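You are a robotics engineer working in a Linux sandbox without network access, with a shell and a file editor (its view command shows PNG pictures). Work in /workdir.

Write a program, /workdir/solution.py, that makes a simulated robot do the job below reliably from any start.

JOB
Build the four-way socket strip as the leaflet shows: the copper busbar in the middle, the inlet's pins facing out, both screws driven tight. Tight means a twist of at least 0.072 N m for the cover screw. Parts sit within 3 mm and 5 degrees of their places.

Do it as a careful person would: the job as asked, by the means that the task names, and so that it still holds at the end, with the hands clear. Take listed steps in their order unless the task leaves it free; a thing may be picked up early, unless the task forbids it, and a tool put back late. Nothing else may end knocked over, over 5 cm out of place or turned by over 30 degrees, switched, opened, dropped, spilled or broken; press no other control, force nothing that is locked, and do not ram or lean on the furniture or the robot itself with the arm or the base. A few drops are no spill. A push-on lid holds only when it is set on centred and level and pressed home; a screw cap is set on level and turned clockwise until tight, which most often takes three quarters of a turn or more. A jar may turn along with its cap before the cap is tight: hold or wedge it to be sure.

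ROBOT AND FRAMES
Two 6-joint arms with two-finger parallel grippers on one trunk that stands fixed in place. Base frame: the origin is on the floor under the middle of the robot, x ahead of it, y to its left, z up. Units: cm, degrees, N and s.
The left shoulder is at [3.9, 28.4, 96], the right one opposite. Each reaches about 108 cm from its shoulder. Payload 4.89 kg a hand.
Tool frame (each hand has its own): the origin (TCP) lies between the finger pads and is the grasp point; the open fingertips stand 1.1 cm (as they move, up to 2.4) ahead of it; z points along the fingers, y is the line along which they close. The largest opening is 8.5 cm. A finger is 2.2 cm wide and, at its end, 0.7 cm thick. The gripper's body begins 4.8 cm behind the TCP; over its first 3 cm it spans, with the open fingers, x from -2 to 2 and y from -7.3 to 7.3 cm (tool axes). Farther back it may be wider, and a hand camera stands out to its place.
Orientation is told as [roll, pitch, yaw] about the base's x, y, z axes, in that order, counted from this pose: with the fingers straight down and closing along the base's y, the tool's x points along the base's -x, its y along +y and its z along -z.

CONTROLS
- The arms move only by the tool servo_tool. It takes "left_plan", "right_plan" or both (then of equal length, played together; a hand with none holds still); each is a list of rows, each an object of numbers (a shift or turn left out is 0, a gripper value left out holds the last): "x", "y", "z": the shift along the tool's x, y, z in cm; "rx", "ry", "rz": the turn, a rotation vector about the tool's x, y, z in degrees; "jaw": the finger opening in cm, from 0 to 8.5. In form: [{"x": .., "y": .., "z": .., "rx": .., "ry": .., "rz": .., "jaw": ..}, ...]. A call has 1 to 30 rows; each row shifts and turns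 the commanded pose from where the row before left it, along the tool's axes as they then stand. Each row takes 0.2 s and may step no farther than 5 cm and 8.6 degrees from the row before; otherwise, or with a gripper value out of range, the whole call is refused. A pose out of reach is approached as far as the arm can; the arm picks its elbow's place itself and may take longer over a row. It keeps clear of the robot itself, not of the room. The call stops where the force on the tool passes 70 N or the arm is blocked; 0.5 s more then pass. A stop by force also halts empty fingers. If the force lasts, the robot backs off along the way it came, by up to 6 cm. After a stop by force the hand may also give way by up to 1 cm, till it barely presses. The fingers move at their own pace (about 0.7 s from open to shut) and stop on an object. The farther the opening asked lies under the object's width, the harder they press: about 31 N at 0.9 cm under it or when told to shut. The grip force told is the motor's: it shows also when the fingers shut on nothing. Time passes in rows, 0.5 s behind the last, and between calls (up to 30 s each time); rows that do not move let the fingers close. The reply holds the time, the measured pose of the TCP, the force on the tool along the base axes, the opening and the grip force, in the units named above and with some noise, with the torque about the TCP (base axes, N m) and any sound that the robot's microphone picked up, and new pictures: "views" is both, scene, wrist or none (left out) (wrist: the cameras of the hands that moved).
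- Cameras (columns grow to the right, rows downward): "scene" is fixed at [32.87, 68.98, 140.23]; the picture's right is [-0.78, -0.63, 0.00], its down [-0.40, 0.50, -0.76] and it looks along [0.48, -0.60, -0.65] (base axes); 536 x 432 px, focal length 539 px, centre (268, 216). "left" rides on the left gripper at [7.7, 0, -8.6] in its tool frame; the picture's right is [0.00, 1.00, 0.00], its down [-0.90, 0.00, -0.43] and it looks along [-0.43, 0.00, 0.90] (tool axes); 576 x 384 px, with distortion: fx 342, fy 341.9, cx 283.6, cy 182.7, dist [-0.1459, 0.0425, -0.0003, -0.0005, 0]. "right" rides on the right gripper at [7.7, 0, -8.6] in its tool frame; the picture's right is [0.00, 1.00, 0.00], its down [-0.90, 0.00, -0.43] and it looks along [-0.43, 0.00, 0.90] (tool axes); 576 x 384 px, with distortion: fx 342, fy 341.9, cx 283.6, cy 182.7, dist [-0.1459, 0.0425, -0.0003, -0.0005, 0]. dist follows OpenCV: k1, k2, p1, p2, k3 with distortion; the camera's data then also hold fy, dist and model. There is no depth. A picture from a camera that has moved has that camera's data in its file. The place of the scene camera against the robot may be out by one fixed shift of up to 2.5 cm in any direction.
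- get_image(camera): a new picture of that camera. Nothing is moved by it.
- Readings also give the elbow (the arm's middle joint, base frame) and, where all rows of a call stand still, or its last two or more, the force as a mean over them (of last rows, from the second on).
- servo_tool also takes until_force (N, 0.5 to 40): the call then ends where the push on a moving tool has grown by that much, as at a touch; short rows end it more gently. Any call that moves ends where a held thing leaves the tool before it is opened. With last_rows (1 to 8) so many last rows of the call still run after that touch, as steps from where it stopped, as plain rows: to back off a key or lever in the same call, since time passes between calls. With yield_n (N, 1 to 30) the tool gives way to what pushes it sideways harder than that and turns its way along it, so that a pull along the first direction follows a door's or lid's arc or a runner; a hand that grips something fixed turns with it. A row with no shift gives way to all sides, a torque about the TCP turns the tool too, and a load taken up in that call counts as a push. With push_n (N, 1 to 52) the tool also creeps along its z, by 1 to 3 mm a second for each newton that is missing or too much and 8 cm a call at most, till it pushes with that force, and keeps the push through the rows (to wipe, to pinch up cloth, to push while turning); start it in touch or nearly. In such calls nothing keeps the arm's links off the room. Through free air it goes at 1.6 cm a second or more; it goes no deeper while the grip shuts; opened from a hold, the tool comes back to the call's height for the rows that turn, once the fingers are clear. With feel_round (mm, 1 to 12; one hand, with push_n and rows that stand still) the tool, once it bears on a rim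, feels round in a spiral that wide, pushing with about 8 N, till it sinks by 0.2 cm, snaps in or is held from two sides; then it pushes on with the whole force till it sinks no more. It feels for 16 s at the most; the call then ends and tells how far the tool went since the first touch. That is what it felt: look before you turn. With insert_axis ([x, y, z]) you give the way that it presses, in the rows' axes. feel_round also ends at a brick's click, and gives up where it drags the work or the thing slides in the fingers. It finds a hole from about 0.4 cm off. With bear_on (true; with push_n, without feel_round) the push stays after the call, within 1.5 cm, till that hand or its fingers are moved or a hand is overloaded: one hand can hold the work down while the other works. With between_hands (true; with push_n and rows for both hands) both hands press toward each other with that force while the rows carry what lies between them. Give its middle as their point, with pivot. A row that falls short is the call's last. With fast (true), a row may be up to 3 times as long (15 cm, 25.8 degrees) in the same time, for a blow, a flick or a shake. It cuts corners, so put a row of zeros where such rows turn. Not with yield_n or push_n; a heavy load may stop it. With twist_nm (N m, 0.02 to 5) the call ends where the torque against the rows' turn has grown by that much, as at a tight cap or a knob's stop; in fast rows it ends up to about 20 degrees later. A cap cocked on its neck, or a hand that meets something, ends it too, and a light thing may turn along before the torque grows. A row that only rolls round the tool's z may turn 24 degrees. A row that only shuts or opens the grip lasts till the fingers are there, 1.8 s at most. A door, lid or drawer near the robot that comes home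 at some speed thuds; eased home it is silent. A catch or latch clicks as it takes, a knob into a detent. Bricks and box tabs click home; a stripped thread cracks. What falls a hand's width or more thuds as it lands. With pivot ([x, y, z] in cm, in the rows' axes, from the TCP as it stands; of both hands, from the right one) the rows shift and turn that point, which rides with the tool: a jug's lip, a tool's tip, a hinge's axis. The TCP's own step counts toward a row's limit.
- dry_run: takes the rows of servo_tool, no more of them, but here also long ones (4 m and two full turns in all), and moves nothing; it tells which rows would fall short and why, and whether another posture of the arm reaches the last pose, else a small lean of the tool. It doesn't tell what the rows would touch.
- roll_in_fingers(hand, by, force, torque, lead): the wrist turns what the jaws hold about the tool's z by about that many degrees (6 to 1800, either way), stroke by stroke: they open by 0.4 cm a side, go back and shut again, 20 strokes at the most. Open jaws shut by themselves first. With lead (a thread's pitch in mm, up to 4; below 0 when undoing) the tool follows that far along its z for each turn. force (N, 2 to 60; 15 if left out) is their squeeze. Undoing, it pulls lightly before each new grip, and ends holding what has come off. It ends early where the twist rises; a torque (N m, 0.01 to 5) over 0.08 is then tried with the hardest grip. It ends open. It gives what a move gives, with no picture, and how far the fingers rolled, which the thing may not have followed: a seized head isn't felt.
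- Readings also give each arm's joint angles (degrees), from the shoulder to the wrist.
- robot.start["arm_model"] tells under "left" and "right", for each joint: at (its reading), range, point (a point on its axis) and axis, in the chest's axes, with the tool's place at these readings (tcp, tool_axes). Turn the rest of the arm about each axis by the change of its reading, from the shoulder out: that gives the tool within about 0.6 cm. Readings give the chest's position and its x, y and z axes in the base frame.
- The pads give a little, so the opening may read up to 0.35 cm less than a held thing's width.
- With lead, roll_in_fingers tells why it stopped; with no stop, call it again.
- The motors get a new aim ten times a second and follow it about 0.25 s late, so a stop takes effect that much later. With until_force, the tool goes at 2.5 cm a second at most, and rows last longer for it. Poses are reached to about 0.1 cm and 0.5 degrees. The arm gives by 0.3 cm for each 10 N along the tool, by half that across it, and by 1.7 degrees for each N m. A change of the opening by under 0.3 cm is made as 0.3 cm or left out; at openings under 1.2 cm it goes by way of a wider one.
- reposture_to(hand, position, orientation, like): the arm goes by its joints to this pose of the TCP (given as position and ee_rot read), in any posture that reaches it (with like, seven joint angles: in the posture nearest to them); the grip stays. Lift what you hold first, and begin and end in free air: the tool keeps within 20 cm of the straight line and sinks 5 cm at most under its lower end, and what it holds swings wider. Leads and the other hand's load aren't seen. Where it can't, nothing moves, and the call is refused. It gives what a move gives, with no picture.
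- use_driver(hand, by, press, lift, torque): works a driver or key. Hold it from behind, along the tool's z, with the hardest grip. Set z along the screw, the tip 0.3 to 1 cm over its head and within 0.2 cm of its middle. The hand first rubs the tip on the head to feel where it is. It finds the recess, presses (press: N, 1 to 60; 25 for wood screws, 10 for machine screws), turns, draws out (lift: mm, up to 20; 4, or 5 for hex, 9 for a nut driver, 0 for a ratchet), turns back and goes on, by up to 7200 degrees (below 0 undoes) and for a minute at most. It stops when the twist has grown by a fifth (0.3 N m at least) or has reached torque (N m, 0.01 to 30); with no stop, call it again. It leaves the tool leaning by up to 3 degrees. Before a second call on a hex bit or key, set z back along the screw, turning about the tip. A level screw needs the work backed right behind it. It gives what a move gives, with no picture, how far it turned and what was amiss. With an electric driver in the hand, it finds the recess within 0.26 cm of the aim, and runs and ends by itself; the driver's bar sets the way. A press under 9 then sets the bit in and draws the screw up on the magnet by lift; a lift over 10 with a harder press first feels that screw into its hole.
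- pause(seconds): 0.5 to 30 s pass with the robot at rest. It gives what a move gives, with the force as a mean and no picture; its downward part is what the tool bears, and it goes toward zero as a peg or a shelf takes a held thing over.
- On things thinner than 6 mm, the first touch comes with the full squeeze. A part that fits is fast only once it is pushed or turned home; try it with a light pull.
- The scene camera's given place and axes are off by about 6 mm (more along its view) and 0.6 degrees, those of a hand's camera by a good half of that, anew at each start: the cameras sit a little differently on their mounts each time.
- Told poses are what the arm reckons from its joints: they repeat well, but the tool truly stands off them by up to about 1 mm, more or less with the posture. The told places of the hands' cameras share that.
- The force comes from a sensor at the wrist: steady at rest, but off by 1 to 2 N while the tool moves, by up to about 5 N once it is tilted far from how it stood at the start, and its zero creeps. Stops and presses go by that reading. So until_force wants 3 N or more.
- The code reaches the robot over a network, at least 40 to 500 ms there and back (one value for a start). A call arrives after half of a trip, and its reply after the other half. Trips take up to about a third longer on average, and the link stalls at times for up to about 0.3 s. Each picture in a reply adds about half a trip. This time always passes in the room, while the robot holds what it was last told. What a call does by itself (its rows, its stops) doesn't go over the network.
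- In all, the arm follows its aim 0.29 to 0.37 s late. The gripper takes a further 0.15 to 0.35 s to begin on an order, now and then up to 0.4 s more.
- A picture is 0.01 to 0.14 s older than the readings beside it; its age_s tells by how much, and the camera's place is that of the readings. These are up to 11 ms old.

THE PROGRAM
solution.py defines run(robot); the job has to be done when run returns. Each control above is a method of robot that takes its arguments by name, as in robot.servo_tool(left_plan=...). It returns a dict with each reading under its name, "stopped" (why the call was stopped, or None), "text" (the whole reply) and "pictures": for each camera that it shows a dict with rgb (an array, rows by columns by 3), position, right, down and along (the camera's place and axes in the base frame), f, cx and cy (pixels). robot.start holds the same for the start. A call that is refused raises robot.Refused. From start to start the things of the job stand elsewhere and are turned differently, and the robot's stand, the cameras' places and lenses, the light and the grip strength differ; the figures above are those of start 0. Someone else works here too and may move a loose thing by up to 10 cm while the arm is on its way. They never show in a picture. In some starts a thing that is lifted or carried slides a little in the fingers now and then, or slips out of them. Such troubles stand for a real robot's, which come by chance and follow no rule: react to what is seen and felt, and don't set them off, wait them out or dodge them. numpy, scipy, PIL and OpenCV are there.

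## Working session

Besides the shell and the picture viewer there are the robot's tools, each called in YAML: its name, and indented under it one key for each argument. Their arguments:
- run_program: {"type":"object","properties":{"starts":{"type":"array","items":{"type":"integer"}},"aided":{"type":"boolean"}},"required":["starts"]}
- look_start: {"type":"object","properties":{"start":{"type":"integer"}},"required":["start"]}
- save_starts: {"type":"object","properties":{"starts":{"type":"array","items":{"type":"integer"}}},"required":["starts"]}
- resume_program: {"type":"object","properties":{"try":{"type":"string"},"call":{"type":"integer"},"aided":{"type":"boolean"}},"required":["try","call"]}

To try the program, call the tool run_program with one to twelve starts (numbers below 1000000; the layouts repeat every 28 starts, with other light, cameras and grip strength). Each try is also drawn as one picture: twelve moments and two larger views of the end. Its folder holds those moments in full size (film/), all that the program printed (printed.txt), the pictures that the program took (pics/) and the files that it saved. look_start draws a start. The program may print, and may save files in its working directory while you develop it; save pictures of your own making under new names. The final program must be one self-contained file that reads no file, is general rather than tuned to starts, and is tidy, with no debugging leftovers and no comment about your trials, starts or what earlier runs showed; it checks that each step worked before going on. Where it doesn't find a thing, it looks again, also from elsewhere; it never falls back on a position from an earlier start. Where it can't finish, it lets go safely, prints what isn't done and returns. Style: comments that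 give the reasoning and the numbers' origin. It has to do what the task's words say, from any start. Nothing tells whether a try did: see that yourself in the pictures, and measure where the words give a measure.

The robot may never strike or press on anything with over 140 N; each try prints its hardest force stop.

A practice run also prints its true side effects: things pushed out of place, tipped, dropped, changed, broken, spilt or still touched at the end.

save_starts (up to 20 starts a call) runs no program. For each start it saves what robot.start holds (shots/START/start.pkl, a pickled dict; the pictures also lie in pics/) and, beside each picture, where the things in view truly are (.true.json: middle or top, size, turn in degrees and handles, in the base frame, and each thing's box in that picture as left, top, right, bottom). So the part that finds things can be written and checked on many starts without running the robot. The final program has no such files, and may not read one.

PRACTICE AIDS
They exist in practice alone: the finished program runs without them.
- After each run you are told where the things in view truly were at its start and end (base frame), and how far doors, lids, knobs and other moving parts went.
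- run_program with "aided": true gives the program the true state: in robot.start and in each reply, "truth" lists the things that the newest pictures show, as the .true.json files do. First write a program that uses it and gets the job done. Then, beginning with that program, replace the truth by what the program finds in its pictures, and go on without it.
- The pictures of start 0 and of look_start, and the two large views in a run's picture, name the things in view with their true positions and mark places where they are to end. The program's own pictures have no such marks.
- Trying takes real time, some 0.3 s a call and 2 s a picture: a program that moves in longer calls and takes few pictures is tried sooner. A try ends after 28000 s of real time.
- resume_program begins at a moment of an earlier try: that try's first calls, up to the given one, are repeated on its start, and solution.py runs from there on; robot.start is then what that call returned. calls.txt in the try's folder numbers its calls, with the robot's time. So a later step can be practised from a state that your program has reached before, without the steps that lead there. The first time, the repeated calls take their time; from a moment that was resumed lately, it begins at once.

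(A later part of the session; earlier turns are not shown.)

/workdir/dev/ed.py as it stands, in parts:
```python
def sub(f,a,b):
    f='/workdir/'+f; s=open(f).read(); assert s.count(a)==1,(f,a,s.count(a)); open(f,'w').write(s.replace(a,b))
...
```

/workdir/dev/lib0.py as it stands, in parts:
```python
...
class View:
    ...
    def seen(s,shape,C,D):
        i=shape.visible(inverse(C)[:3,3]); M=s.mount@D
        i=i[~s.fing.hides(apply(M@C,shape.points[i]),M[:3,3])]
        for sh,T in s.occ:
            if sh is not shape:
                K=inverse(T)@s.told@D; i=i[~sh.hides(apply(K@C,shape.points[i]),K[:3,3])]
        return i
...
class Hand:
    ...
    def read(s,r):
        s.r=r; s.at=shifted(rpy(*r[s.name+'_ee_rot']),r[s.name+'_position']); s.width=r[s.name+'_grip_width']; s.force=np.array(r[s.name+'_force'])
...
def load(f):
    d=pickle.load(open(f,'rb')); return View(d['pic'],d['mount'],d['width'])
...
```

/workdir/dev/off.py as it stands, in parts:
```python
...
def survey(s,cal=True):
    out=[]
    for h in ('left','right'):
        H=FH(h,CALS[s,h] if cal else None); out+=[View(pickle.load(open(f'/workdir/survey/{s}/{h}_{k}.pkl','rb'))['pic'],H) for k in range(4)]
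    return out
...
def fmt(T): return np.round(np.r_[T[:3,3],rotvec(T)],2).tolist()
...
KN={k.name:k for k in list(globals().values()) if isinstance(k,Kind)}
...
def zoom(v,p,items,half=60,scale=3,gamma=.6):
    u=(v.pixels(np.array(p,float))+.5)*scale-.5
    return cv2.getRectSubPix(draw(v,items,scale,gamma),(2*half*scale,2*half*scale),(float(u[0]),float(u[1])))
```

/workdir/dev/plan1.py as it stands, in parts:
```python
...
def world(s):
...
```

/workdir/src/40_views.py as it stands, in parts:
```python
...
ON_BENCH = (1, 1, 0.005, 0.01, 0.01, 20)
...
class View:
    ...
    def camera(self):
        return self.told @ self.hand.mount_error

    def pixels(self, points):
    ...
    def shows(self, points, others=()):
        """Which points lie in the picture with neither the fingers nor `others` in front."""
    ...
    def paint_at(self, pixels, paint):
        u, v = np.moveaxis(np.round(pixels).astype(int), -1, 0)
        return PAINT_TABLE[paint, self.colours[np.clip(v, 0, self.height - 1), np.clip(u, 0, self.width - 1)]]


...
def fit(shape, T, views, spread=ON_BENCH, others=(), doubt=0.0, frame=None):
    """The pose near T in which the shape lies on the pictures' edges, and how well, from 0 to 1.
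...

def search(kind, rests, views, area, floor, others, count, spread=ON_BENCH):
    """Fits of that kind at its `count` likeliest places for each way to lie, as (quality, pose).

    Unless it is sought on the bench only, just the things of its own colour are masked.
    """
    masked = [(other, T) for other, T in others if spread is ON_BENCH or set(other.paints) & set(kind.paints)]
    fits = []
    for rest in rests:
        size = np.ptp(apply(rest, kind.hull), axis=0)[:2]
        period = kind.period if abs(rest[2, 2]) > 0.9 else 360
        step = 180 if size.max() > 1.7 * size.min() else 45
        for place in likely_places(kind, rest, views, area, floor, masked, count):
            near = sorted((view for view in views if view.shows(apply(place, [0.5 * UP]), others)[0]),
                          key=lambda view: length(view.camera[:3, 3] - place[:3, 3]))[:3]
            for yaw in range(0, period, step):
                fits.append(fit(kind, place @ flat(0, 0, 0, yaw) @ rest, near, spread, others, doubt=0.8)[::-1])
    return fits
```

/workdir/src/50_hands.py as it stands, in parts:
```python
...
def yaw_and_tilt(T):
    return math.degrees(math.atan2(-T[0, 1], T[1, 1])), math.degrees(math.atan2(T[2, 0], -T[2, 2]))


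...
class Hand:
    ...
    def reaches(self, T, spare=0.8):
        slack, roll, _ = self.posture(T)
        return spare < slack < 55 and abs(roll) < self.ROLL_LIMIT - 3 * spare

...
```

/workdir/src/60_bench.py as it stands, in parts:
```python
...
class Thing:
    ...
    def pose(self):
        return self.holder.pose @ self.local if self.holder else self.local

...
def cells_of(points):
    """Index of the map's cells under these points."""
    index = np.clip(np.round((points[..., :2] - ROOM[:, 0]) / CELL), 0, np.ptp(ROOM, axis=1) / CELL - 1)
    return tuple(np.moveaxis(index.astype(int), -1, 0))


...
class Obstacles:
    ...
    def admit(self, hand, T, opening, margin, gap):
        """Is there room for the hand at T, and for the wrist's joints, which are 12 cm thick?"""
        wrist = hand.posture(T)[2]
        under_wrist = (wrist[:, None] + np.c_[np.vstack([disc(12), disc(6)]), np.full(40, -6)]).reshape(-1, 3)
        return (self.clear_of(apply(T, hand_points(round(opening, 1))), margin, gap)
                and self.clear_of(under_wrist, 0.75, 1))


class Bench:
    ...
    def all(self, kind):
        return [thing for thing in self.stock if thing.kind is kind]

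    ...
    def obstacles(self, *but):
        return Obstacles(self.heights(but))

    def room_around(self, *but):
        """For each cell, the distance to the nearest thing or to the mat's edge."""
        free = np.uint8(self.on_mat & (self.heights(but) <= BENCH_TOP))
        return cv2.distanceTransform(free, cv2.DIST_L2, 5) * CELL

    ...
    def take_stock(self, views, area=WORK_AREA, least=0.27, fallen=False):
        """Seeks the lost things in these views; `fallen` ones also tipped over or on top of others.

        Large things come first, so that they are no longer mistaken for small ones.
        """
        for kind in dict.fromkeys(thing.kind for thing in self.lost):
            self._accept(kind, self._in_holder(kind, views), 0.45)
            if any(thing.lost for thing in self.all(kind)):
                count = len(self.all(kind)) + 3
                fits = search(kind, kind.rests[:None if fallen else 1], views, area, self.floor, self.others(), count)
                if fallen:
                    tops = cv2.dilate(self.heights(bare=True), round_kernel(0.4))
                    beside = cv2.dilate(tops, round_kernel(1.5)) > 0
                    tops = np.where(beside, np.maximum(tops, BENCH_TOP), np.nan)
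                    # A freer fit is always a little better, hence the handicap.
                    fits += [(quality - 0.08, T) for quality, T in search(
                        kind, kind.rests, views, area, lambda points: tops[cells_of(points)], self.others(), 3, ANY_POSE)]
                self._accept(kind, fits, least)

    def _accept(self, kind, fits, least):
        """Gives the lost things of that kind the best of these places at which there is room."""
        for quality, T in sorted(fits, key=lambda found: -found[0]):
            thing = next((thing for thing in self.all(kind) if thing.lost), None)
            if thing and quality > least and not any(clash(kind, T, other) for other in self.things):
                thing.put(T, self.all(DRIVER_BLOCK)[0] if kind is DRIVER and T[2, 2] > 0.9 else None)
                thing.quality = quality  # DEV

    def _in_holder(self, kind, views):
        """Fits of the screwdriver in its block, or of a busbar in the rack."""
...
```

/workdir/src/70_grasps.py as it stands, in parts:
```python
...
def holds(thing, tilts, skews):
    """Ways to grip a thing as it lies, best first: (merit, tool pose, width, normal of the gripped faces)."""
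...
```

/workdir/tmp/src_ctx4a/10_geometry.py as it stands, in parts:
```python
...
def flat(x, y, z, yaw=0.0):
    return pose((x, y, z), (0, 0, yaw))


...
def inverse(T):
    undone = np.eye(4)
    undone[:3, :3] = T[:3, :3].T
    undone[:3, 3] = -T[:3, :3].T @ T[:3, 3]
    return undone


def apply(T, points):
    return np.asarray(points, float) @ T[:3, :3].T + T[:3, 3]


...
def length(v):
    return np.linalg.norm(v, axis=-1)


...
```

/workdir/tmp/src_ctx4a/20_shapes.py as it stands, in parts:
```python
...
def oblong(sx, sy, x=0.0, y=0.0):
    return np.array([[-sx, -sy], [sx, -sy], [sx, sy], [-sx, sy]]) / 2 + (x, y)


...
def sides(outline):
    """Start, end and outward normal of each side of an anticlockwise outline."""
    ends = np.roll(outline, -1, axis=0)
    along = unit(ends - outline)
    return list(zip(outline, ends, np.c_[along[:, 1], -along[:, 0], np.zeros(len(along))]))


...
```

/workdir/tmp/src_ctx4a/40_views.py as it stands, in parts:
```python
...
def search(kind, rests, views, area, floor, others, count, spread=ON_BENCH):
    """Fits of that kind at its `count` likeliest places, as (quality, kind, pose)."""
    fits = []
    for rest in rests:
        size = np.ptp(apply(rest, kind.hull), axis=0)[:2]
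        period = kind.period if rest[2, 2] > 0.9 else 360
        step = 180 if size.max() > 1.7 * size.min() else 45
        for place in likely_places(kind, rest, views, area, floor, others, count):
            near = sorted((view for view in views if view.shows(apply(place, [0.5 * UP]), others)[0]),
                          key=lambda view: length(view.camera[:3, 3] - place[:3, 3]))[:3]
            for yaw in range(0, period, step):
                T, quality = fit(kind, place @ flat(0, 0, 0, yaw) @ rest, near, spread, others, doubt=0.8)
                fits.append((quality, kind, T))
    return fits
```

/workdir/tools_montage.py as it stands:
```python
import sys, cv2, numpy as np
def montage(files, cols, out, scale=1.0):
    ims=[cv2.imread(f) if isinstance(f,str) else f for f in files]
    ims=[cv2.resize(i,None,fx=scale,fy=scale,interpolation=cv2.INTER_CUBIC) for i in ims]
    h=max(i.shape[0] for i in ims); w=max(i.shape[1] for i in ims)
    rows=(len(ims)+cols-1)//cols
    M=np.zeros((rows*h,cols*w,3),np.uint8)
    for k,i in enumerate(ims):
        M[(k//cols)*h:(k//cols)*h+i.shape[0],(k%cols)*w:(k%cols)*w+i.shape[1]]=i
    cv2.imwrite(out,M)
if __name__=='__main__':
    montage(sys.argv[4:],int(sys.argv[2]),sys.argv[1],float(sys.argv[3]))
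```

```bash
cd /workdir && cat src/90_job.py dev/devtail.py dev/off.py dev/t1.py dev/plan1.py
```

```text
# ---------------------------------------------------------------------------------------------
# The job
# ---------------------------------------------------------------------------------------------

# Seats in the base. Within a step of the leaflet, the parts that need the fingers beside them
# go in before their neighbours.
BUSBAR_SEATS = [(4.8, -1.4), (4.8, 1.4), (4.8, 0)]  # brass, brass, copper
SMALL_SEATS = {SURGE_BLOCK: (-12.2, 1.3), CUTOUT: (-12.2, -1.3), LENS: (-6.2, -1.7), INLET: (-15, 0), ROCKER: (-9.2, 0)}


class Seat(NamedTuple):
    holder: Thing
    local: np.ndarray  # the part's pose in its holder
    depth: float  # how much higher the part stands when it bears on the rim

    @property
    def pose(self):
        return self.holder.pose @ self.local

    def holds(self, part):
        """Is the part here, with no corner of it left up on the rim?"""
        misses = [apply(part.pose, part.kind.hull) - apply(T, part.kind.hull) for T in part.kind.alike(self.pose)]
        return any(length(miss[:, :2]).max() < 1 and miss[:, 2].max() < 0.6 * self.depth for miss in misses)


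class Assembly(Worker):
    def __init__(self, robot):
        super().__init__(robot)
        self.base, self.cover, self.driver, self.block = (self.bench.all(kind)[0]
                                                          for kind in (BASE, COVER, DRIVER, DRIVER_BLOCK))
        self.block_home = None

    def survey(self):
        """Finds everything, and the error of each hand's camera from views of the base."""
        views = self.overview()
        self.bench.map_room(views)
        self.bench.take_stock(views)
        if self.base.lost:
            self.search_bench()
        self.bench.map_room(views)
        for hand in self.hands[::-1]:
            point = min((apply(self.base.pose, (x, 0, 1)) for x in (-8, 0, 8)), key=lambda p: length(p - hand.shoulder))
            close = self.look_round(point, 6, 21, [hand])
            T, agreement = calibrate(hand, BASE, self.base.pose, close)
            hand.set_offset(find_fingers(close))
            self.note("calibrated", hand.name, agreement, hand.mount_error, T, hand.offset)  # DEV
            views += close
        for thing in self.bench.stock:
            thing.lose()
        self.bench.take_stock(views)
        self.note("missing", [thing.kind.name for thing in self.bench.lost])  # DEV
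        self.search_bench()
        self.bench.map_room(views)
        self.block_home = self.block.pose

    def aim_at(self, part, seat):
        """Measures the held part and what takes it in one picture, so that the arm's errors cancel."""
        view = part.holder.look()
        self.measure_held(part, view)
        return self.confirm(seat.holder.root, [view])

    def push_in(self, part, seat):
        """Lowers the held part into its seat, and lets go."""
        hand, depth = part.holder, seat.depth

        def goal(height=0.0):
            return raised(seat.pose @ inverse(part.local), height)

        def is_home():
            return hand.pose[2, 3] - goal()[2, 3] < 0.6 * min(depth, 0.5)

        for _ in range(3):
            if part.kind is COVER:  # it would hide the base
                aside = 6.5 * seat.pose[:3, 1] * np.sign(-seat.pose[0, 1])
                self.travel(hand, hand.within_reach(shifted(goal(4.5), aside)))
            else:
                self.travel(hand, hand.within_reach(goal(depth + 4)))
            if not self.aim_at(part, seat):
                continue
            if not hand.reaches(goal(), 0.2):
                break
            hand.go(hand.within_reach(goal(depth + 4)), goal(depth + 1.6))
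            hand.go(goal(depth + 0.6), step=0.6)
            if part.kind is not COVER and not self.aim_at(part, seat):
                continue
            hand.settle(goal(depth + 0.6), part.kind.radius)
            self.note("settled", inverse(goal(depth + 0.6)) @ hand.pose)  # DEV
            hand.touch(raised(hand.pose, -depth - 0.6 - 0.4 * (part.kind is not SCREW)))
            self.note("touch gap", hand.pose[2, 3] - goal()[2, 3], inverse(goal()) @ hand.pose, hand.force)  # DEV
            if part.kind is SCREW: hand.look()  # DEV
            if not is_home():
                hand.play([hand.pose] * 3, push_n=10, feel_round=3, insert_axis=[*map(float, -hand.pose[2, :3])])
                hand.touch(raised(hand.pose, -depth))
                self.note("felt", hand.pose[2, 3] - goal()[2, 3], inverse(goal()) @ hand.pose, hand.force)  # DEV
            if is_home():
                return self.let_go(part, seat.pose)
            hand.rise(2)
        raise Setback(f"the {part.kind.name} does not go into its seat")

    def inspect(self, part, seat):
        """Measures from three sides how the part has come to sit."""
        views = self.look_round(part.middle, 3, 18 + part.kind.radius / 3)
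        if part.kind is not COVER:
            self.confirm(seat.holder.root, views)
        fits = [fit(part.kind, seat.pose, views, ANY_POSE, self.bench.others(part), doubt) for doubt in (0, 0.7)]
        T, quality = max(fits, key=lambda found: found[1])
        if part.kind is COVER and quality > 0.3:  # the base is hidden now, but has gone along with it
            self.base.put(flat(*T[:2, 3], BENCH_TOP, yaw_of(T)))
        part.put(tabs_in_place(T, views) if part.kind is INLET else T)
        self.note("inspect", part.kind.name, quality, inverse(seat.pose) @ T, seat.holds(part), *[f[1] for f in fits])  # DEV
        if quality < 0.25 or not seat.holds(part):
            part.lose()
            raise Setback(f"the {part.kind.name} does not sit as it should")

    def fit_part(self, part, seat, tilts=UPRIGHT):
        def plan():
            return plan_grasp(self.bench, self.hands, part, part.kind.alike(seat.pose), tilts, tightest=0, tilt_cost=0.02)

        if not seat.holds(part):
            grasp = self.fetch(part, plan, self.hands)
            seat = seat._replace(local=min(part.kind.alike(seat.local),
                                           key=lambda T: length(rotvec(inverse(grasp.goal) @ seat.holder.pose @ T))))
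            self.push_in(part, seat)
            self.inspect(part, seat)
        part.put(min(part.kind.alike(seat.pose), key=lambda T: length(rotvec(inverse(T) @ part.pose))), seat.holder)

    @property
    def driving_hand(self):
        return min(self.hands, key=lambda hand: length(hand.shoulder - self.block_home[:3, 3]))

    def place_base(self):
        """Shifts the base, if need be, so that the screwdriver's hand reaches both screws upright."""
        def beyond_reach(points):
            return np.maximum(length(points - self.driving_hand.shoulder[:2]).max(-1) - 87, 0)

        for _ in range(4):
            if beyond_reach(apply(self.base.pose, [(x, 0, 0) for x in SCREW_HOLES])[:, :2]) < 1:
                return
            yaws = yaw_of(self.base.pose) + np.arange(-30, 31, 15)
            places = self.bench.free_places(self.base, np.eye(4), yaws, beyond_reach)
            if not self.move(self.base, [T for merit, T in places if merit > places[0][0] - 0.3]):
                break
        raise Setback("there is no place for the base within the screwdriver's reach")

    def fit_cover(self):
        self.place_base()
        self.fit_part(self.cover, Seat(self.base, pose((0, 0, COVER_SEAT)), 0.5))
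        self.base.kind = STRIP
        self.bench.stock = [thing for thing in self.bench.stock if not thing.rides_on(self.base)]

    def drive(self, screw):
        driver, hand = self.driver, self.driving_hand

        def plan():
            return plan_grasp(self.bench, [hand], driver, DRIVER.alike(raised(driver.pose, 5)), (0,))

        def goal(height):
            poses = [flat(*apply(screw.pose, (0, 0, SCREW_LENGTH + height)), yaw) @ inverse(driver.local) for yaw in range(0, 360, 15)]
            return min(poses, key=lambda T: abs(hand.posture(T)[1]))

        if driver.holder is not hand:
            self.put_driver_back()
            self.fetch(driver, plan, [hand])
        self.travel(hand, goal(3))
        view = hand.look()
        self.measure_held(driver, view)
        self.confirm(self.base, [view])
        T, quality = fit(SCREW, screw.pose, [view], (0.03, 0.03, 1, 0.01, 0.01, 0.01), self.bench.others(screw), 0.6)
        self.note("screw", quality, inverse(self.base.pose) @ T)  # DEV
        hand.go(goal(0.7), step=0.5)
        hand.settle(goal(0.7), 10)
        hand.look()  # DEV
        for _ in range(3):
            reply = hand.note(self.robot.use_driver(hand=hand.name, by=3600, press=10, lift=4, torque=0.1))
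            self.note("drove", inverse(goal(0)) @ hand.pose, reply["stopped"], {k: v for k, v in reply.items() if not k.startswith(("left", "right", "chest", "text", "pic", "truth"))})  # DEV
            if reply["stopped"]:
                break
        hand.rise(3)
        hand.look()  # DEV

    def put_driver_back(self):
        seat = Seat(self.block, pose((0, 0, BLOCK_FLOOR)), BLOCK_TOP - BLOCK_FLOOR)
        hand = self.driver.holder
        if isinstance(hand, Hand):
            local = min((seat.local @ flat(0, 0, 0, yaw) for yaw in range(0, 360, 15)),
                        key=lambda T: abs(hand.posture(self.block.pose @ T @ inverse(self.driver.local))[1]))
            seat = seat._replace(local=local)
            self.push_in(self.driver, seat)
            self.inspect(self.driver, seat)
            self.driver.put(seat.pose, self.block)
        elif not self.driver.holder:
            self.fit_part(self.driver, seat, (45, 55, -45, -55))

    def tidy_up(self):
        self.put_driver_back()
        for _ in range(3):
            if length((self.block.pose - self.block_home)[:2, 3]) < 2.5:
                return
            self.move(self.block, [shifted(self.block_home @ flat(0, 0, 0, yaw + turn), -short * X)
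                                   for yaw in (0,) for turn in (0, -10, 10) for short in (0, 1.5)])
        raise Setback("the screwdriver's block cannot be put back")

    def steps(self):
        """What is to be done and how, in the leaflet's order."""
        def fitting(part, holder, place, depth, **options):
            return (f"fitting the {part.kind.name}",
                    lambda: self.fit_part(part, Seat(holder, pose(place), depth), **options))

        stock = self.bench.all
        in_base = [*zip(stock(BRASS) + stock(COPPER), BUSBAR_SEATS), *zip(stock(INSERT), ((x, 0) for x in SOCKETS))]
        return [
            ("finding the parts", self.survey),
            *(fitting(part, self.base, (*place, POCKET_FLOOR), 0.7) for part, place in in_base),
            *(fitting(part, insert, (0, 0, RECESS_FLOOR), 0.3) for part, insert in zip(stock(SHUTTER), stock(INSERT))),
            *(fitting(stock(kind)[0], self.base, (*place, POCKET_FLOOR), 0.7) for kind, place in SMALL_SEATS.items()),
            ("fitting the cover", self.fit_cover),
            *(fitting(screw, self.base, (x, 0, STRIP_TOP - 0.6), 0.6, tilts=(60, 55))
              for screw, x in zip(stock(SCREW), SCREW_HOLES)),
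            *(("driving the screw", functools.partial(self.drive, screw)) for screw in stock(SCREW)),
            ("putting the screwdriver back", self.tidy_up)]

    def free_hands(self):
        """Backs out of whatever went wrong and puts down what the hands still hold."""
        for hand in self.hands:
            if hand.is_out and hand.pose[2, 3] < BENCH_TOP + 25:
                hand.rise(5)
            for thing in [thing for thing in self.bench.stock if thing.holder is hand]:
                hand.set_jaw(0)
                if hand.opening > 0.08 and thing is self.driver:
                    self.put_driver_back()
                    continue
                if hand.opening > 0.08:
                    self.put_aside(thing)
                thing.lose()

    def attempt(self, step):
        """Carries a step out, with a few fresh starts. Returns the last setback if it never worked."""
        last = None
        for _ in range(5):
            try:
                if last:
                    self.free_hands()
                    self.find_lost()
                step()
                return None
            except Setback as setback:
                self.note("SETBACK", setback)  # DEV
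                last = setback
        return last

    def work(self):
        steps = self.steps()
        for number, (_, step) in enumerate(steps):
            setback = self.attempt(step)
            if setback:
                print(f"Giving up, since {setback}. Not done: {', '.join(name for name, _ in steps[number:])}.")
                break
        for finish in [self.free_hands] + [functools.partial(self.travel, hand, hand.park) for hand in self.hands]:
            try:
                finish()
            except Setback as setback:
                print(f"The hands are not clear, since {setback}.")


def run(robot):
    Assembly(robot).work()


# DEV ONLY
import pickle, traceback, copy
_LOG = open('log.txt', 'w'); _S = {'t': 0, 'pic': 0, 'call': 0}
def _f(a):
    if isinstance(a, Grasp):
        T = a.goal @ inverse(a.held)
        return f'{a.hand.name} tool{np.round(a.tool[:3,3],2).tolist()} open {a.opening:.1f} goal{np.round(T[:3,3],1).tolist()} yt{np.round(yaw_and_tilt(T)).tolist()}'
    if isinstance(a, np.ndarray) and a.shape == (4, 4):
        return '[' + ' '.join(f'{x:.2f}' for x in a[:3, 3]) + ' | ' + ' '.join(f'{x:.1f}' for x in rotvec(a)) + ']'
    if isinstance(a, np.ndarray): return str(np.round(a, 2).tolist())
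    if isinstance(a, (float, np.floating)): return f'{a:.2f}'
    return str(a)
def _note(self, *a):
    _LOG.write(f"{_S['t']:.0f}s c{_S['call']} p{_S['pic']} " + ' '.join(map(_f, a)) + '\n'); _LOG.flush()
Worker.note = _note
_hn = Hand.note; _SEEN = set()
def _hnote(self, r):
    _S['t'] = r['time_s']
    for t in r.get('truth') or ():
        if t['name'] not in _SEEN: _SEEN.add(t['name']); _note(None, 'TRUTH', {k: v for k, v in t.items() if k != 'box'})
    for l in r.get('text', '').split('\n'):
        if l and not l.startswith(('time_s', 'left_', 'right_', 'chest', 'stops so far')) and 'changed by as much as was asked' not in l and 'joints allow' not in l and _S['call']: _note(None, '   >>', l[:220])
    return _hn(self, r)
Hand.note = _hnote
_look = Hand.look
def _hlook(self):
    v = _look(self); _S['pic'] += 1
    pic = dict(v.picture); pic['rgb'] = cv2.imencode('.png', pic['rgb'])[1]
    pickle.dump(dict(pic=pic, hand=self.name, opening=self.opening, mount=self.told_mount, err=self.mount_error, offset=self.offset,
                     things=[(t.kind.name, t.pose, isinstance(t.holder, Hand)) for t in _S['w'].bench.things]), open(f"v{_S['pic']:03d}.pkl", 'wb'))
    return v
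Hand.look = _hlook
class _R:
    def __init__(s, r): s.r = r; s.start = r.start; s.Refused = r.Refused
    def __getattr__(s, n):
        def f(**k):
            _S['call'] += 1
            return getattr(s.r, n)(**k)
        return f
_init = Worker.__init__
def _winit(self, robot): _S['w'] = self; _init(self, robot)
Worker.__init__ = _winit
def _save(w, n):
    T = w._all; idx = lambda h: h.name if isinstance(h, Hand) else T.index(h) if h else None
    pickle.dump(dict(things=[(t.kind.name, t.local, idx(t.holder), t.lost, t in w.bench.stock) for t in T], on_mat=np.packbits(w.bench.on_mat), clutter=w.bench.clutter[::5, ::5].copy(),
        hands=[(h.told_mount, h.mount_error, h.offset, h.pose, h.opening) for h in w.hands], home=w.block_home, S={k: v for k, v in _S.items() if k != 'w'}), open(f'state{n:02d}.pkl', 'wb'))
def _load(w, f):
    d = pickle.load(open(f, 'rb')); K = {k.name: k for k in globals().values() if isinstance(k, Kind)}; T = w._all
    for t, (n, l, h, lost, _) in zip(T, d['things']): t.kind, t.local, t.lost, t.holder = K[n], l, lost, None if h is None else T[h] if isinstance(h, int) else w.hands[h == 'right']
    w.bench.stock = [t for t, x in zip(T, d['things']) if x[4]]
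    w.bench.on_mat = np.unpackbits(d['on_mat']).reshape(w.bench.on_mat.shape) > 0; w.bench.clutter = np.kron(d['clutter'], np.ones((5, 5), np.float32))
    for h, x in zip(w.hands, d['hands']): h.told_mount, h.mount_error, h.offset, h.pose, h.opening = x
    w.block_home = d['home']; _S.update(d['S'])
RESUME = None
STOP = 99
_steps = Assembly.steps
def _dsteps(self):
    first = 0; self._all = list(self.bench.stock); steps = _steps(self)
    if RESUME:
        _load(self, f'/workdir/runs/{RESUME[0]}/state{RESUME[1]:02d}.pkl'); first = RESUME[1]
    def wrap_(n, name, step):
        done = []
        def f():
            if n and not done: _save(self, n); self.note('=== step', n); done.append(1)
            step()
        return name, f
    return [wrap_(n, *s) for n, s in enumerate(steps) if first <= n < STOP]
Assembly.steps = _dsteps
_hinit = Hand.__init__
def _hi(self, robot, name):
    if RESUME: robot.start = pickle.load(open('/workdir/shots/0/start.pkl', 'rb'))
    _hinit(self, robot, name)
Hand.__init__ = _hi
_run = run
def run(robot):
    try: _run(_R(robot))
    except Exception:
        _note(None, traceback.format_exc()); print(traceback.format_exc()[-400:])
    print('end', _S['t'], _S['call'], _S['pic'])
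import sys,glob,pickle,json,time; sys.path.insert(0,'/workdir')
from tools_montage import montage
for f in sorted(glob.glob('/workdir/src/*.py')): exec(compile(open(f).read(),f,'exec'))
np.set_printoptions(suppress=True,precision=2,linewidth=200)
_st=pickle.load(open('/workdir/shots/0/start.pkl','rb'))
class FH:
    def __init__(s,name,D=None,opening=8.5):
        p=_st['pictures'][name]; s.name=name; s.opening=opening; s.offset=np.eye(4)
        s.told_mount=inverse(shifted(FINGERS_DOWN,_st[name+'_position']))@framed(p['right'],p['down'],p['along'],p['position']); s.mount_error=np.eye(4) if D is None else D
CALS=pickle.load(open('/workdir/tmp/cals.pkl','rb'))
def survey(s,cal=True):
    out=[]
    for h in ('left','right'):
        H=FH(h,CALS[s,h] if cal else None); out+=[View(pickle.load(open(f'/workdir/survey/{s}/{h}_{k}.pkl','rb'))['pic'],H) for k in range(4)]
    return out
def truth(s): return json.load(open(f'/workdir/shots/{s}/pics/000_scene.true.json'))['things']
def fmt(T): return np.round(np.r_[T[:3,3],rotvec(T)],2).tolist()
def draw(v,items,scale=2,gamma=.7):
    im=cv2.resize(v.picture['rgb'][:,:,::-1],None,fx=scale,fy=scale,interpolation=cv2.INTER_CUBIC); im=np.clip(255*(im/255.)**gamma,0,255).astype(np.uint8)
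    for shape,T in items:
        e=Edges(v,shape,T,[o for o in items if o[1] is not T])
        for u in v.pixels(apply(T,shape.points[e.index])): cv2.circle(im,tuple(int(round(a)) for a in ((u+.5)*scale-.5)*16),10,(0,255,255),-1,cv2.LINE_AA,4)
    return im
def crop(v,items,half=40,scale=3):
    u=v.pixels(apply(items[0][1],items[0][0].middle))*scale
    return cv2.getRectSubPix(draw(v,items,scale),(2*half*scale,2*half*scale),(float(u[0]),float(u[1])))
KN={k.name:k for k in list(globals().values()) if isinstance(k,Kind)}
def rv(run,n,err=None,off=None):
    d=pickle.load(open(glob.glob(f'/workdir/runs/{run}/v{n:03d}.pkl')[0],'rb')); pic=d['pic']; pic['rgb']=cv2.imdecode(pic['rgb'],1)
    H=FH(d['hand'],d['err'],d['opening']); H.told_mount=d['mount']; H.offset=d.get('offset',np.eye(4)) if off is None else off; H.mount_error=H.mount_error if err is None else err; v=View(pic,H)
    v.things=[(KN[n],T) for n,T,h in d['things']]; v.held=[v.things[i] for i,t in enumerate(d['things']) if t[2]]
    return v
def zoom(v,p,items,half=60,scale=3,gamma=.6):
    u=(v.pixels(np.array(p,float))+.5)*scale-.5
    return cv2.getRectSubPix(draw(v,items,scale,gamma),(2*half*scale,2*half*scale),(float(u[0]),float(u[1])))
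exec(open('/workdir/dev/off.py').read())
NAME={'strip base':BASE,'brass busbar':BRASS,'copper busbar':COPPER,'socket insert':INSERT,'safety shutter':SHUTTER,'power inlet':INLET,'overload cutout':CUTOUT,'surge block':SURGE_BLOCK,'rocker unit':ROCKER}
for s in map(int,sys.argv[1:]):
    vs=survey(s); B=Bench(); t=time.time(); B.map_room(vs); B.take_stock(vs); miss=[t.kind.name for t in B.lost]; B.map_room(vs)
    print(s,f'{time.time()-t:.0f}s',miss,' '.join(f'{t.kind.name[:5]} {t.quality*100:.0f}' for t in B.things if t.quality<.45))
    for th in truth(s):
        k=NAME.get(th['name'])
        if not k: continue
        d=[(length(t.pose[:2,3]-th['centre'][:2]),wrap(yaw_of(t.pose)-th['yaw'],k.period)) for t in B.all(k)]
        d=min(d) if d else (99,0)
        if d[0]>.4 or abs(d[1])>12: print('     MISS',th['name'],th['centre'],np.round(d,1))
    pickle.dump([(t.kind.name,t.pose) for t in B.things],open(f'/workdir/tmp/found{s}.pkl','wb'))
    np.savez_compressed(f'/workdir/tmp/room{s}.npz',on_mat=B.on_mat,clutter=B.clutter)
    h=B.heights()-74; im=np.dstack([np.clip(h*9,0,255),B.on_mat*70,np.clip(h*60,0,255)]).astype(np.uint8); cv2.imwrite(f'/workdir/tmp/room{s}.png',cv2.resize(im[::-1,::-1],None,fx=.25,fy=.25,interpolation=cv2.INTER_AREA))
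exec(open('/workdir/dev/off.py').read())
class Rb: start=_st; Refused=KeyError
def world(s):
    w=Assembly(Rb); w.note=lambda *a:None
    for n,T in pickle.load(open(f'/workdir/tmp/found{s}.pkl','rb')): next(t for t in w.bench.all(KN[n]) if t.lost).put(T)
    r=np.load(f'/workdir/tmp/room{s}.npz'); w.bench.on_mat,w.bench.clutter=r['on_mat'],r['clutter']
    w.line=[]; w.block_home=w.block.pose; dr=w.driver; dr.put(dr.pose,w.block); w.travel=lambda *a:None
    def drive(screw):
        hand=w.driving_hand
        if dr.holder is not hand: w.fetch(dr, lambda: plan_grasp(w.bench, [hand], dr, DRIVER.alike(raised(dr.pose, 5)), (0,)),[hand])
    w.drive=drive
    def take(thing,g):
        T=thing.pose@g.tool; w.g=g; w.desc=f'{g.hand.name[0]}{yaw_and_tilt(T)[1]:.0f}'
        sk=length(rotvec(inverse(T@g.held)@thing.pose))
        if abs(sk)>3: w.desc+=f's{sk:.0f}'
        w.last=g.hand; g.hand.pose=T; thing.put(T@g.held,g.hand); return True
    def set_down(thing,goal): d=length(goal[:2,3]-thing.pose[:2,3]); thing.put(goal); w.line.append(f'({thing.kind.name[:2]}{thing.kind.name[-1]}:{w.desc}>{d:.0f})')
    def push_in(part,seat):
        part.put(seat.pose); T=inverse(w.g.held); tip=apply(T,[0,0,tip_reach(w.g.width)])
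        if part.kind in (COVER,SCREW) or VERB: w.line.append(f'{part.kind.name[:3]}:{w.desc}'+(f'@{tip[2]:.1f}' if VERB else ''))
    def attempt(step): step()
    w.take,w.set_down,w.push_in,w.survey,w.attempt=take,set_down,push_in,lambda:None,attempt
    w.inspect=w.look_for=w.free_hands=lambda *a:None
    return w
VERB=len(sys.argv)<4
if __name__=='__main__':
  for s in map(int,sys.argv[1:]):
    w=world(s); t=time.time()
    try: w.work()
    except Setback as e: w.line.append('!!'+str(e))
    print(s,f'{time.time()-t:.0f}s',' '.join(w.line),flush=True)
```

```bash
cd /workdir && export OMP_NUM_THREADS=1 OPENBLAS_NUM_THREADS=1 && cat > tmp/d1.py <<'E'
exec(open('/workdir/dev/off.py').read())
ims=[]
for s in (0,3,6,16,17,19):
    vs=survey(s); found=[(KN[n],T) for n,T in pickle.load(open(f'/workdir/tmp/found{s}.pkl','rb'))]
    blk=[T for k,T in found if k is DRIVER_BLOCK][0]; oth=[(k,T) for k,T in found if k is not DRIVER]
    res=[fit(DRIVER,blk@flat(0,0,BLOCK_FLOOR,yaw),vs,ON_BENCH,oth,doubt=.6) for yaw in (0,30)]
    print(s,[(round(q,2),fmt(inverse(blk)@T)) for T,q in res])
    T=max(res,key=lambda r:r[1])[0]
    near=sorted((v for v in vs if v.shows(apply(T,[[0,0,11]]))[0]),key=lambda v:length(v.camera[:3,3]-T[:3,3]))[:2]
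    for v in near: ims.append(zoom(v,apply(T,[0,0,8]),[(DRIVER,T),(DRIVER_BLOCK,blk)],half=80,scale=2))
while len(ims)%4: ims.append(ims[0]*0)
cv2.imwrite('tmp/a.png',np.vstack([np.hstack(ims[i:i+4]) for i in range(0,len(ims),4)]))
E
python3 tmp/d1.py
```

```text
0 [(0.37, [-0.04, -0.05, 0.8, 0.0, -0.0, -28.57]), (0.37, [-0.06, -0.06, 0.8, 0.0, -0.0, 30.38])]
3 [(0.48, [-0.01, -0.07, 0.8, -0.0, 0.0, -24.46]), (0.51, [-0.08, -0.06, 0.8, -0.0, -0.0, 24.24])]
6 [(0.44, [0.1, -0.03, 0.8, 0.0, 0.0, -0.21]), (0.44, [0.08, -0.03, 0.8, 0.0, -0.0, 58.65])]
16 [(0.4, [0.06, -0.02, 0.8, -0.0, -0.0, -12.05]), (0.44, [0.0, -0.06, 0.8, -0.0, -0.0, 27.29])]
17 [(0.36, [-0.05, -0.12, 0.8, 0.0, 0.0, 1.18]), (0.43, [-0.09, -0.1, 0.8, -0.0, 0.0, 27.02])]
19 [(0.52, [0.06, -0.08, 0.8, 0.0, 0.0, -2.1]), (0.49, [0.08, -0.07, 0.8, 0.0, 0.0, 0.19])]
```

View /workdir/tmp/a.png

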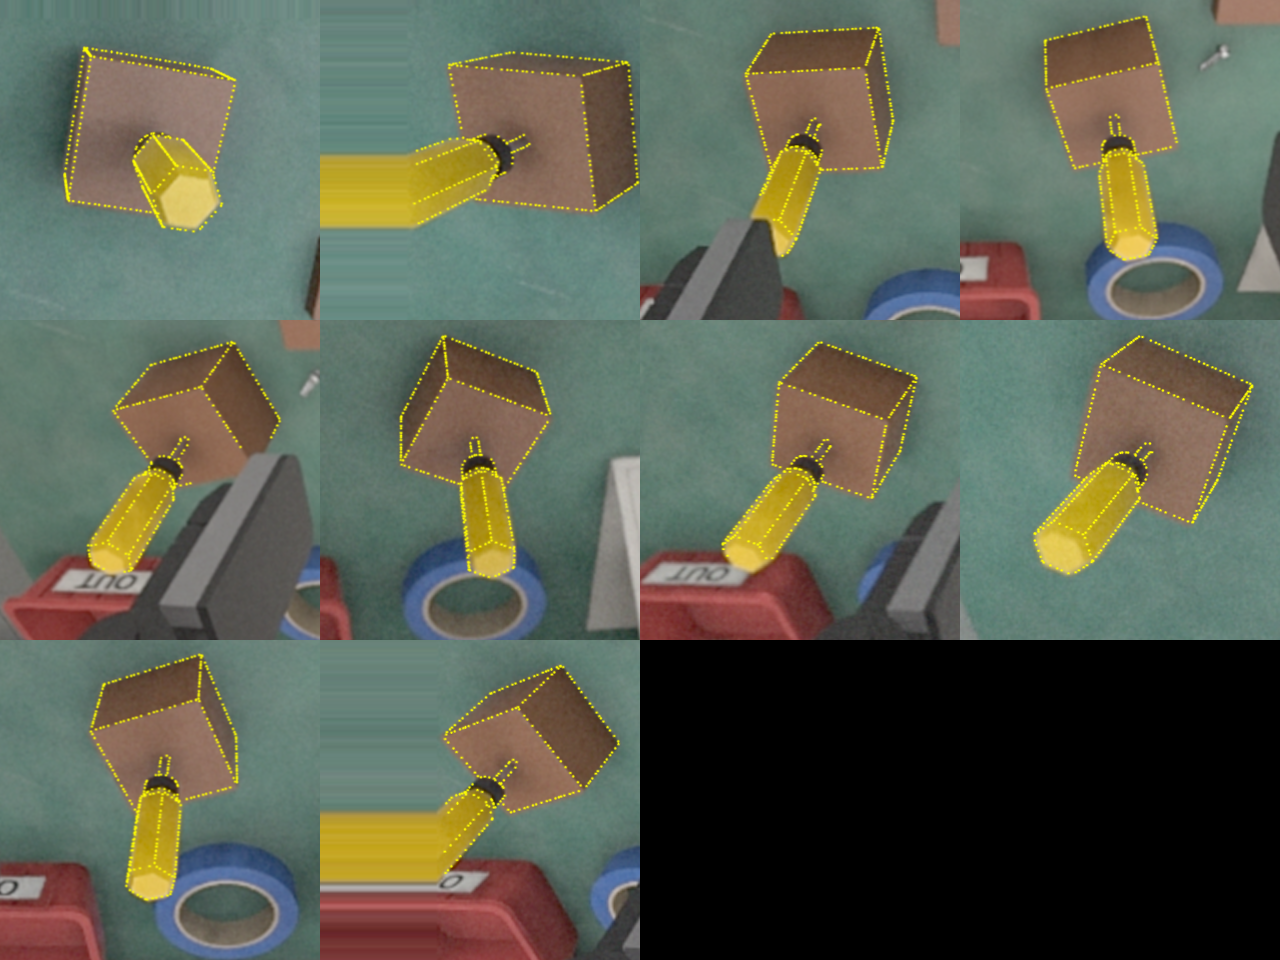

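```bash
cd /workdir && export OMP_NUM_THREADS=1 OPENBLAS_NUM_THREADS=1 && cat dev/ed.py && python3 - <<'E'
import sys; sys.path.insert(0,'dev')
from ed import *
sub('src/60_bench.py',"self._accept(kind, self._in_holder(kind, views), 0.45)","self._accept(kind, self._in_holder(kind, views), 0.25 if kind is DRIVER else 0.45)")
E
(python3 dev/t1.py 0 6 16 17 > tmp/o1.txt 2>&1 &) ; cat > tmp/d2.py <<'E'
import sys; sys.argv=['x','1','2','3','4']
__name__='x'
exec(open('/workdir/dev/plan1.py').read())
for s in (9,19):
    w=world(s)
    for sc in w.bench.all(SCREW):
        print(s,fmt(sc.pose), [round(length(sc.pose[:2,3]-h.shoulder[:2]),1) for h in w.hands], w.bench.room_around(sc)[cells_of(sc.middle)])
        for sk in ((0,),SKEWS):
            H=holds(sc,ANY_TILT,sk); wo=w.bench.obstacles(sc)
            able=[(m,t) for m,t,wd,n in H if any(h.reaches(t) for h in w.hands)]
            adm=[(round(m,2),np.round(yaw_and_tilt(t))) for m,t in able if wo.admit([h for h in w.hands if h.reaches(t)][0],t,.7,.1,.12)]
            print('  ',len(H),len(able),len(adm),adm[:5])
E
python3 tmp/d2.py
```

```text
def sub(f,a,b):
    f='/workdir/'+f; s=open(f).read(); assert s.count(a)==1,(f,a,s.count(a)); open(f,'w').write(s.replace(a,b))
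def between(f,a,b,new):
    f='/workdir/'+f; s=open(f).read(); assert s.count(a)==1,(f,a,s.count(a)); i=s.index(a); j=s.index(b,i+1) if b else len(s); open(f,'w').write(s[:i]+new+s[j:])
9 [114.05, 44.06, 74.2, -61.61, 68.91, 66.35] [np.float64(108.1), np.float64(138.1)] 1.8000001
   120 0 0 []
   960 0 0 []
9 [114.14, 41.46, 74.2, 68.14, 64.86, -73.38] [np.float64(108.1), np.float64(136.6)] 1.9
   120 0 0 []
   960 0 0 []
19 [114.26, 35.94, 74.2, 67.62, 65.21, -72.81] [np.float64(108.4), np.float64(133.4)] 1.8000001
   120 0 0 []
   960 0 0 []
19 [82.75, -13.12, 74.2, -113.57, 16.74, 122.29] [np.float64(94.5), np.float64(82.0)] 2.6000001
   120 85 83 [(np.float64(-1.04), array([163.,   0.])), (np.float64(-1.04), array([-17.,   0.])), (np.float64(-1.36), array([163., -15.])), (np.float64(-1.36), array([-17., -15.])), (np.float64(-1.36), array([163.,  15.]))]
   960 758 608 [(np.float64(-1.54), array([148.,   0.])), (np.float64(-1.54), array([178.,   0.])), (np.float64(-1.54), array([-32.,   0.])), (np.float64(-1.54), array([-2.,  0.])), (np.float64(-1.86), array([148., -15.]))]
```

```bash
cd /workdir && export OMP_NUM_THREADS=1 OPENBLAS_NUM_THREADS=1 && cat > tmp/d3.py <<'E'
exec(open('/workdir/dev/off.py').read())
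ims=[]
for s in (9,19):
    vs=survey(s); found=[(KN[n],T) for n,T in pickle.load(open(f'/workdir/tmp/found{s}.pkl','rb'))]
    B=Bench(); r=np.load(f'/workdir/tmp/room{s}.npz'); B.on_mat=r['on_mat']
    oth=[(k,T) for k,T in found if k is not SCREW]
    print([fmt(T) for k,T in found if k is SCREW_BLOCK])
    fits=sorted(search(SCREW,SCREW.rests,vs,WORK_AREA,B.floor,oth,8),key=lambda f:-f[0]); seen=[]
    for q,T in fits:
        m=apply(T,SCREW.middle)
        if any(length(m-x)<1.5 for x in seen): continue
        seen.append(m); print(s,round(q,2),fmt(T))
        v=min((v for v in vs if v.shows(m[None])[0]),key=lambda v:length(v.camera[:3,3]-m))
        if len(seen)<=6: ims.append(zoom(v,m,[(SCREW,T)],half=35,scale=3))
    while len(ims)%6: ims.append(ims[0]*0)
cv2.imwrite('tmp/a.png',np.vstack([np.hstack(ims[i:i+6]) for i in range(0,len(ims),6)]))
E
python3 tmp/d3.py; cat tmp/o1.txt
```

```text
[[87.88, -32.92, 74.0, -0.0, -0.0, 90.09]]
9 0.81 [114.05, 44.06, 74.2, -61.61, 68.91, 66.35]
9 0.79 [114.14, 41.46, 74.2, 68.14, 64.86, -73.38]
9 0.7 [113.73, 41.83, 74.2, -57.75, 71.06, 62.19]
9 0.65 [81.04, -14.36, 74.2, 43.96, 77.42, -47.33]
9 0.63 [97.4, -13.43, 74.2, 64.11, 67.42, -69.03]
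9 0.63 [81.53, -18.33, 74.2, 68.35, 64.72, -73.6]
9 0.55 [98.34, -24.72, 74.2, -70.89, 63.0, 76.34]
9 0.47 [94.45, 15.34, 74.2, -60.19, 69.72, 64.82]
[[87.94, -37.97, 74.0, -0.0, -0.0, 90.2]]
19 0.73 [114.26, 35.94, 74.2, 67.62, 65.21, -72.81]
19 0.7 [82.75, -13.12, 74.2, -113.57, 16.74, 122.29]
19 0.69 [95.13, -14.66, 74.2, -119.74, 5.63, 128.94]
19 0.58 [99.59, 6.57, 74.2, 69.46, 63.98, -74.8]
19 0.58 [113.97, 35.79, 74.2, -61.19, 69.15, 65.89]
19 0.55 [109.11, -35.36, 74.2, -119.57, 5.97, 128.75]
19 0.46 [97.01, -35.75, 74.2, -63.12, 68.02, 67.96]
19 0.41 [107.5, -62.15, 74.2, -119.96, 5.19, 129.18]
```

View /workdir/tmp/a.png

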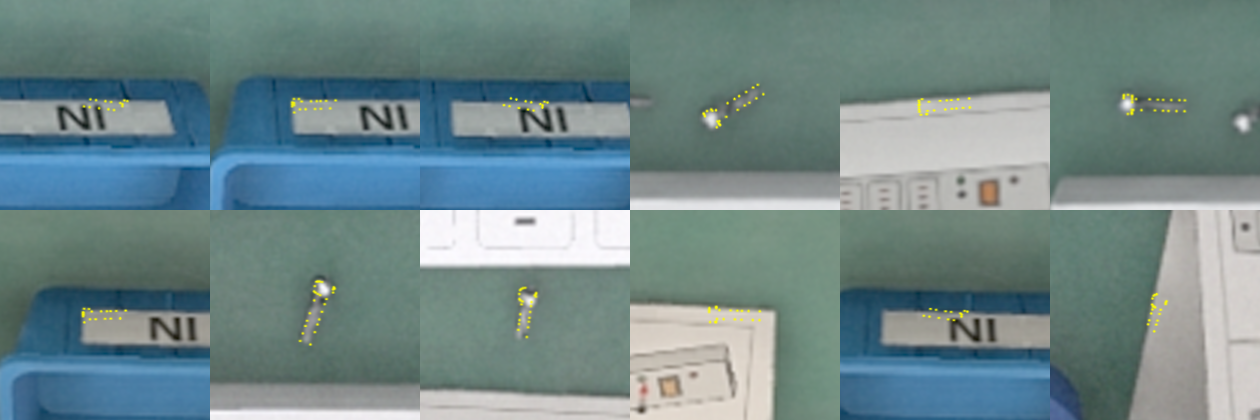

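```bash
cd /workdir && export OMP_NUM_THREADS=1 OPENBLAS_NUM_THREADS=1 && python3 - <<'E'
import sys; sys.path.insert(0,'dev')
from ed import *
sub('src/40_views.py','''def search(kind, rests,''','''def mat_around(footprint, size, views, others):
    """The share of bare mat in what the views show closely around a footprint of that size."""
    ring = apply(footprint, [(*point, 0) for a, b, _ in sides(oblong(*size + 1.2)) for point in np.linspace(a, b, 6)])
    signs = [view.paint_at(view.pixels(ring), PAINT_NUMBER["mat"])[view.shows(ring, others)] for view in views]
    return np.concatenate([[1.0], *signs]).mean()


def search(kind, rests,''')
sub('src/40_views.py','''                fits.append(fit(kind, place @ flat(0, 0, 0, yaw) @ rest, near, spread, others, doubt=0.8)[::-1])
''','''                T, quality = fit(kind, place @ flat(0, 0, 0, yaw) @ rest, near, spread, others, doubt=0.8)
                if spread is ON_BENCH:  # print on the leaflet or on a bin can look like a part
                    quality *= np.clip(mat_around(T @ inverse(rest), size, near, [*others, (kind, T)]) / 0.8, 0.3, 1)
                fits.append((quality, T))
''')
E
python3 tmp/d3.py; (python3 dev/t1.py $(seq 0 2 27) > tmp/o1.txt 2>&1 &) ; python3 dev/t1.py $(seq 1 2 27) > tmp/o2.txt 2>&1; sleep 20; cat tmp/o1.txt tmp/o2.txt
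```

```text
[[87.88, -32.92, 74.0, -0.0, -0.0, 90.09]]
9 0.65 [81.04, -14.36, 74.2, 43.96, 77.42, -47.33]
9 0.63 [81.53, -18.33, 74.2, 68.35, 64.72, -73.6]
9 0.44 [98.34, -24.72, 74.2, -70.89, 63.0, 76.34]
9 0.34 [94.71, 18.27, 74.2, 65.52, 66.55, -70.56]
9 0.34 [97.4, -13.43, 74.2, 64.11, 67.42, -69.03]
9 0.24 [114.05, 44.06, 74.2, -61.61, 68.91, 66.35]
9 0.24 [114.14, 41.46, 74.2, 68.14, 64.86, -73.38]
9 0.21 [113.73, 41.83, 74.2, -57.75, 71.06, 62.19]
[[87.94, -37.97, 74.0, -0.0, -0.0, 90.2]]
19 0.7 [82.75, -13.12, 74.2, -113.57, 16.74, 122.29]
19 0.69 [95.13, -14.66, 74.2, -119.74, 5.63, 128.94]
19 0.41 [107.5, -62.15, 74.2, -119.96, 5.19, 129.18]
19 0.4 [97.01, -35.75, 74.2, -63.12, 68.02, 67.96]
19 0.32 [99.59, 6.57, 74.2, 69.46, 63.98, -74.8]
19 0.29 [109.11, -35.36, 74.2, -119.57, 5.97, 128.75]
19 0.22 [114.26, 35.94, 74.2, 67.62, 65.21, -72.81]
19 0.17 [113.97, 35.79, 74.2, -61.19, 69.15, 65.89]
0 41s [] screw 37
2 41s [] 
4 24s [] screw 40 rocke 42 pilot 35
6 25s [] screw 44
8 27s [] screw 39
10 25s [] 
12 25s [] 
14 25s [] screw 44
16 29s [] screw 44 brass 44 shutt 44 screw 36
18 28s [] screw 42
20 23s [] screw 44
22 26s [] 
24 23s [] screw 39 screw 28 shutt 42
26 21s [] screw 43 screw 38
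1 45s [] screw 42
3 34s [] 
5 24s [] screw 38 shutt 40
7 27s [] 
9 23s [] 
11 28s [] screw 40 rocke 37
13 22s [] screw 42 screw 38
15 24s [] screw 37 shutt 39 rocke 38
17 28s [] screw 43 coppe 45
19 30s [] 
21 23s [] screw 39
23 24s [] screw 43 inser 41
25 24s [] screw 44 screw 43 brass 44 screw 39
27 23s [] screw 44
```

```bash
cd /workdir && export OMP_NUM_THREADS=1 OPENBLAS_NUM_THREADS=1 && cat > tmp/d4.py <<'E'
exec(open('/workdir/dev/off.py').read())
ims=[]
for s in range(28):
    vs=survey(s); found=[(KN[n],T) for n,T in pickle.load(open(f'/workdir/tmp/found{s}.pkl','rb'))]
    for k,T in found:
      if k is SCREW:
        m=apply(T,SCREW.middle)
        v=min((v for v in vs if v.shows(m[None])[0]),key=lambda v:length(v.camera[:3,3]-m))
        ims.append(zoom(v,m,[(SCREW,T)],half=20,scale=3))
while len(ims)%10: ims.append(ims[0]*0)
cv2.imwrite('tmp/a.png',np.vstack([np.hstack(ims[i:i+10]) for i in range(0,len(ims),10)]))
E
(python3 dev/plan1.py $(seq 0 2 27) > tmp/o1.txt 2>&1 &) ; python3 tmp/d4.py; python3 dev/plan1.py $(seq 1 2 27) > tmp/o2.txt 2>&1; sleep 10; cat tmp/o1.txt tmp/o2.txt
```

```text
0 48s (shr:r-25s30>40) (bae:r-0>12) cov:l0 (scw:l-25>15) scr:r55 (scw:r-15>21) scr:r55
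2 79s (cor:l-35s15>29) cov:r-20 (scw:r0>26) scr:r55 (scw:r-0>17) scr:r55
4 19s cov:r-0 (scw:r0>27) scr:r55 scr:r55
6 29s (bae:r-0>10) cov:r-20 (scw:r-15>54) scr:r55 (scw:r-35s30>41) scr:r55 (sck:r25>10) (sck:r25>8)
8 17s cov:l-20 (scw:l-35s30>31) scr:r55 (scw:r42>24) scr:l55
10 27s cov:r-0 scr:r55 (scw:r-25>22) scr:r55 (sck:r25>12) (sck:r25>10)
12 29s cov:r0 (scw:r0>28) scr:l55 (scw:r0>14) scr:r55
14 29s cov:l20 (scw:r-15s45>14) scr:r55 (scw:r-15>14) scr:r55
16 44s cov:r-10 scr:r55 !!no hand can take the screw where it lies
18 15s cov:r0 scr:r55 (scw:r-0>8) scr:r55
20 31s (int:l35>32) (shr:r-0>27) (bae:l0>18) (cor:r-35>11) cov:l0 (scw:r-42s45>37) scr:l55 (scw:r-25>42) scr:l55 (sck:r25>7) (sck:r25>7)
22 28s cov:r-0 scr:r55 (scw:r0>14) scr:l55
1 36s (int:l-0>21) cov:r-0 (scw:r-0>28) scr:l55 (scw:r-15s15>33) scr:r55
3 32s cov:r-0 (scw:r-0>27) scr:r55 (scw:r0>36) scr:r55
5 9s cov:r0 (scw:r-0>30) scr:l55 (scw:r-15>45) scr:r55
7 22s cov:r0 (scw:r0>31) scr:r55 (scw:r15>24) scr:l55
9 22s cov:r0 scr:r55 (scw:r-0s15>15) scr:r55
11 36s (shr:r-35>45) cov:r0 scr:r55 (scw:r-0>5) scr:r55 (sck:r25>10) (sck:r25>8)
13 25s (suk:l-35>21) cov:r-0 scr:r55 (scw:r-25>18) scr:l55
15 30s cov:r0 (scw:r35>38) scr:r55 (scw:r-15>22) scr:r55
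17 43s (cor:l-47s30>47) (int:l-15>28) cov:r0 (scw:r-42s15>44) scr:l55 scr:r55
19 32s cov:r-0 (scw:r-0>16) scr:r55 (scw:r0>28) scr:l55 (sck:r25>10) (sck:r25>8)
21 26s cov:r-0 (scw:r0>33) scr:l55 (scw:r25>27) scr:r55
23 17s cov:r-0 (scw:r0>26) scr:l55 (scw:r0>19) scr:r55 (sck:r25>16) (sck:r25>16)
25 27s cov:r-0 (scw:r35>33) scr:r55 (scw:r-25s60>34) scr:l55
27 30s cov:r10 (scw:r0>32) scr:l55 scr:r55 (sck:r-35>11) (sck:r25>9)
```

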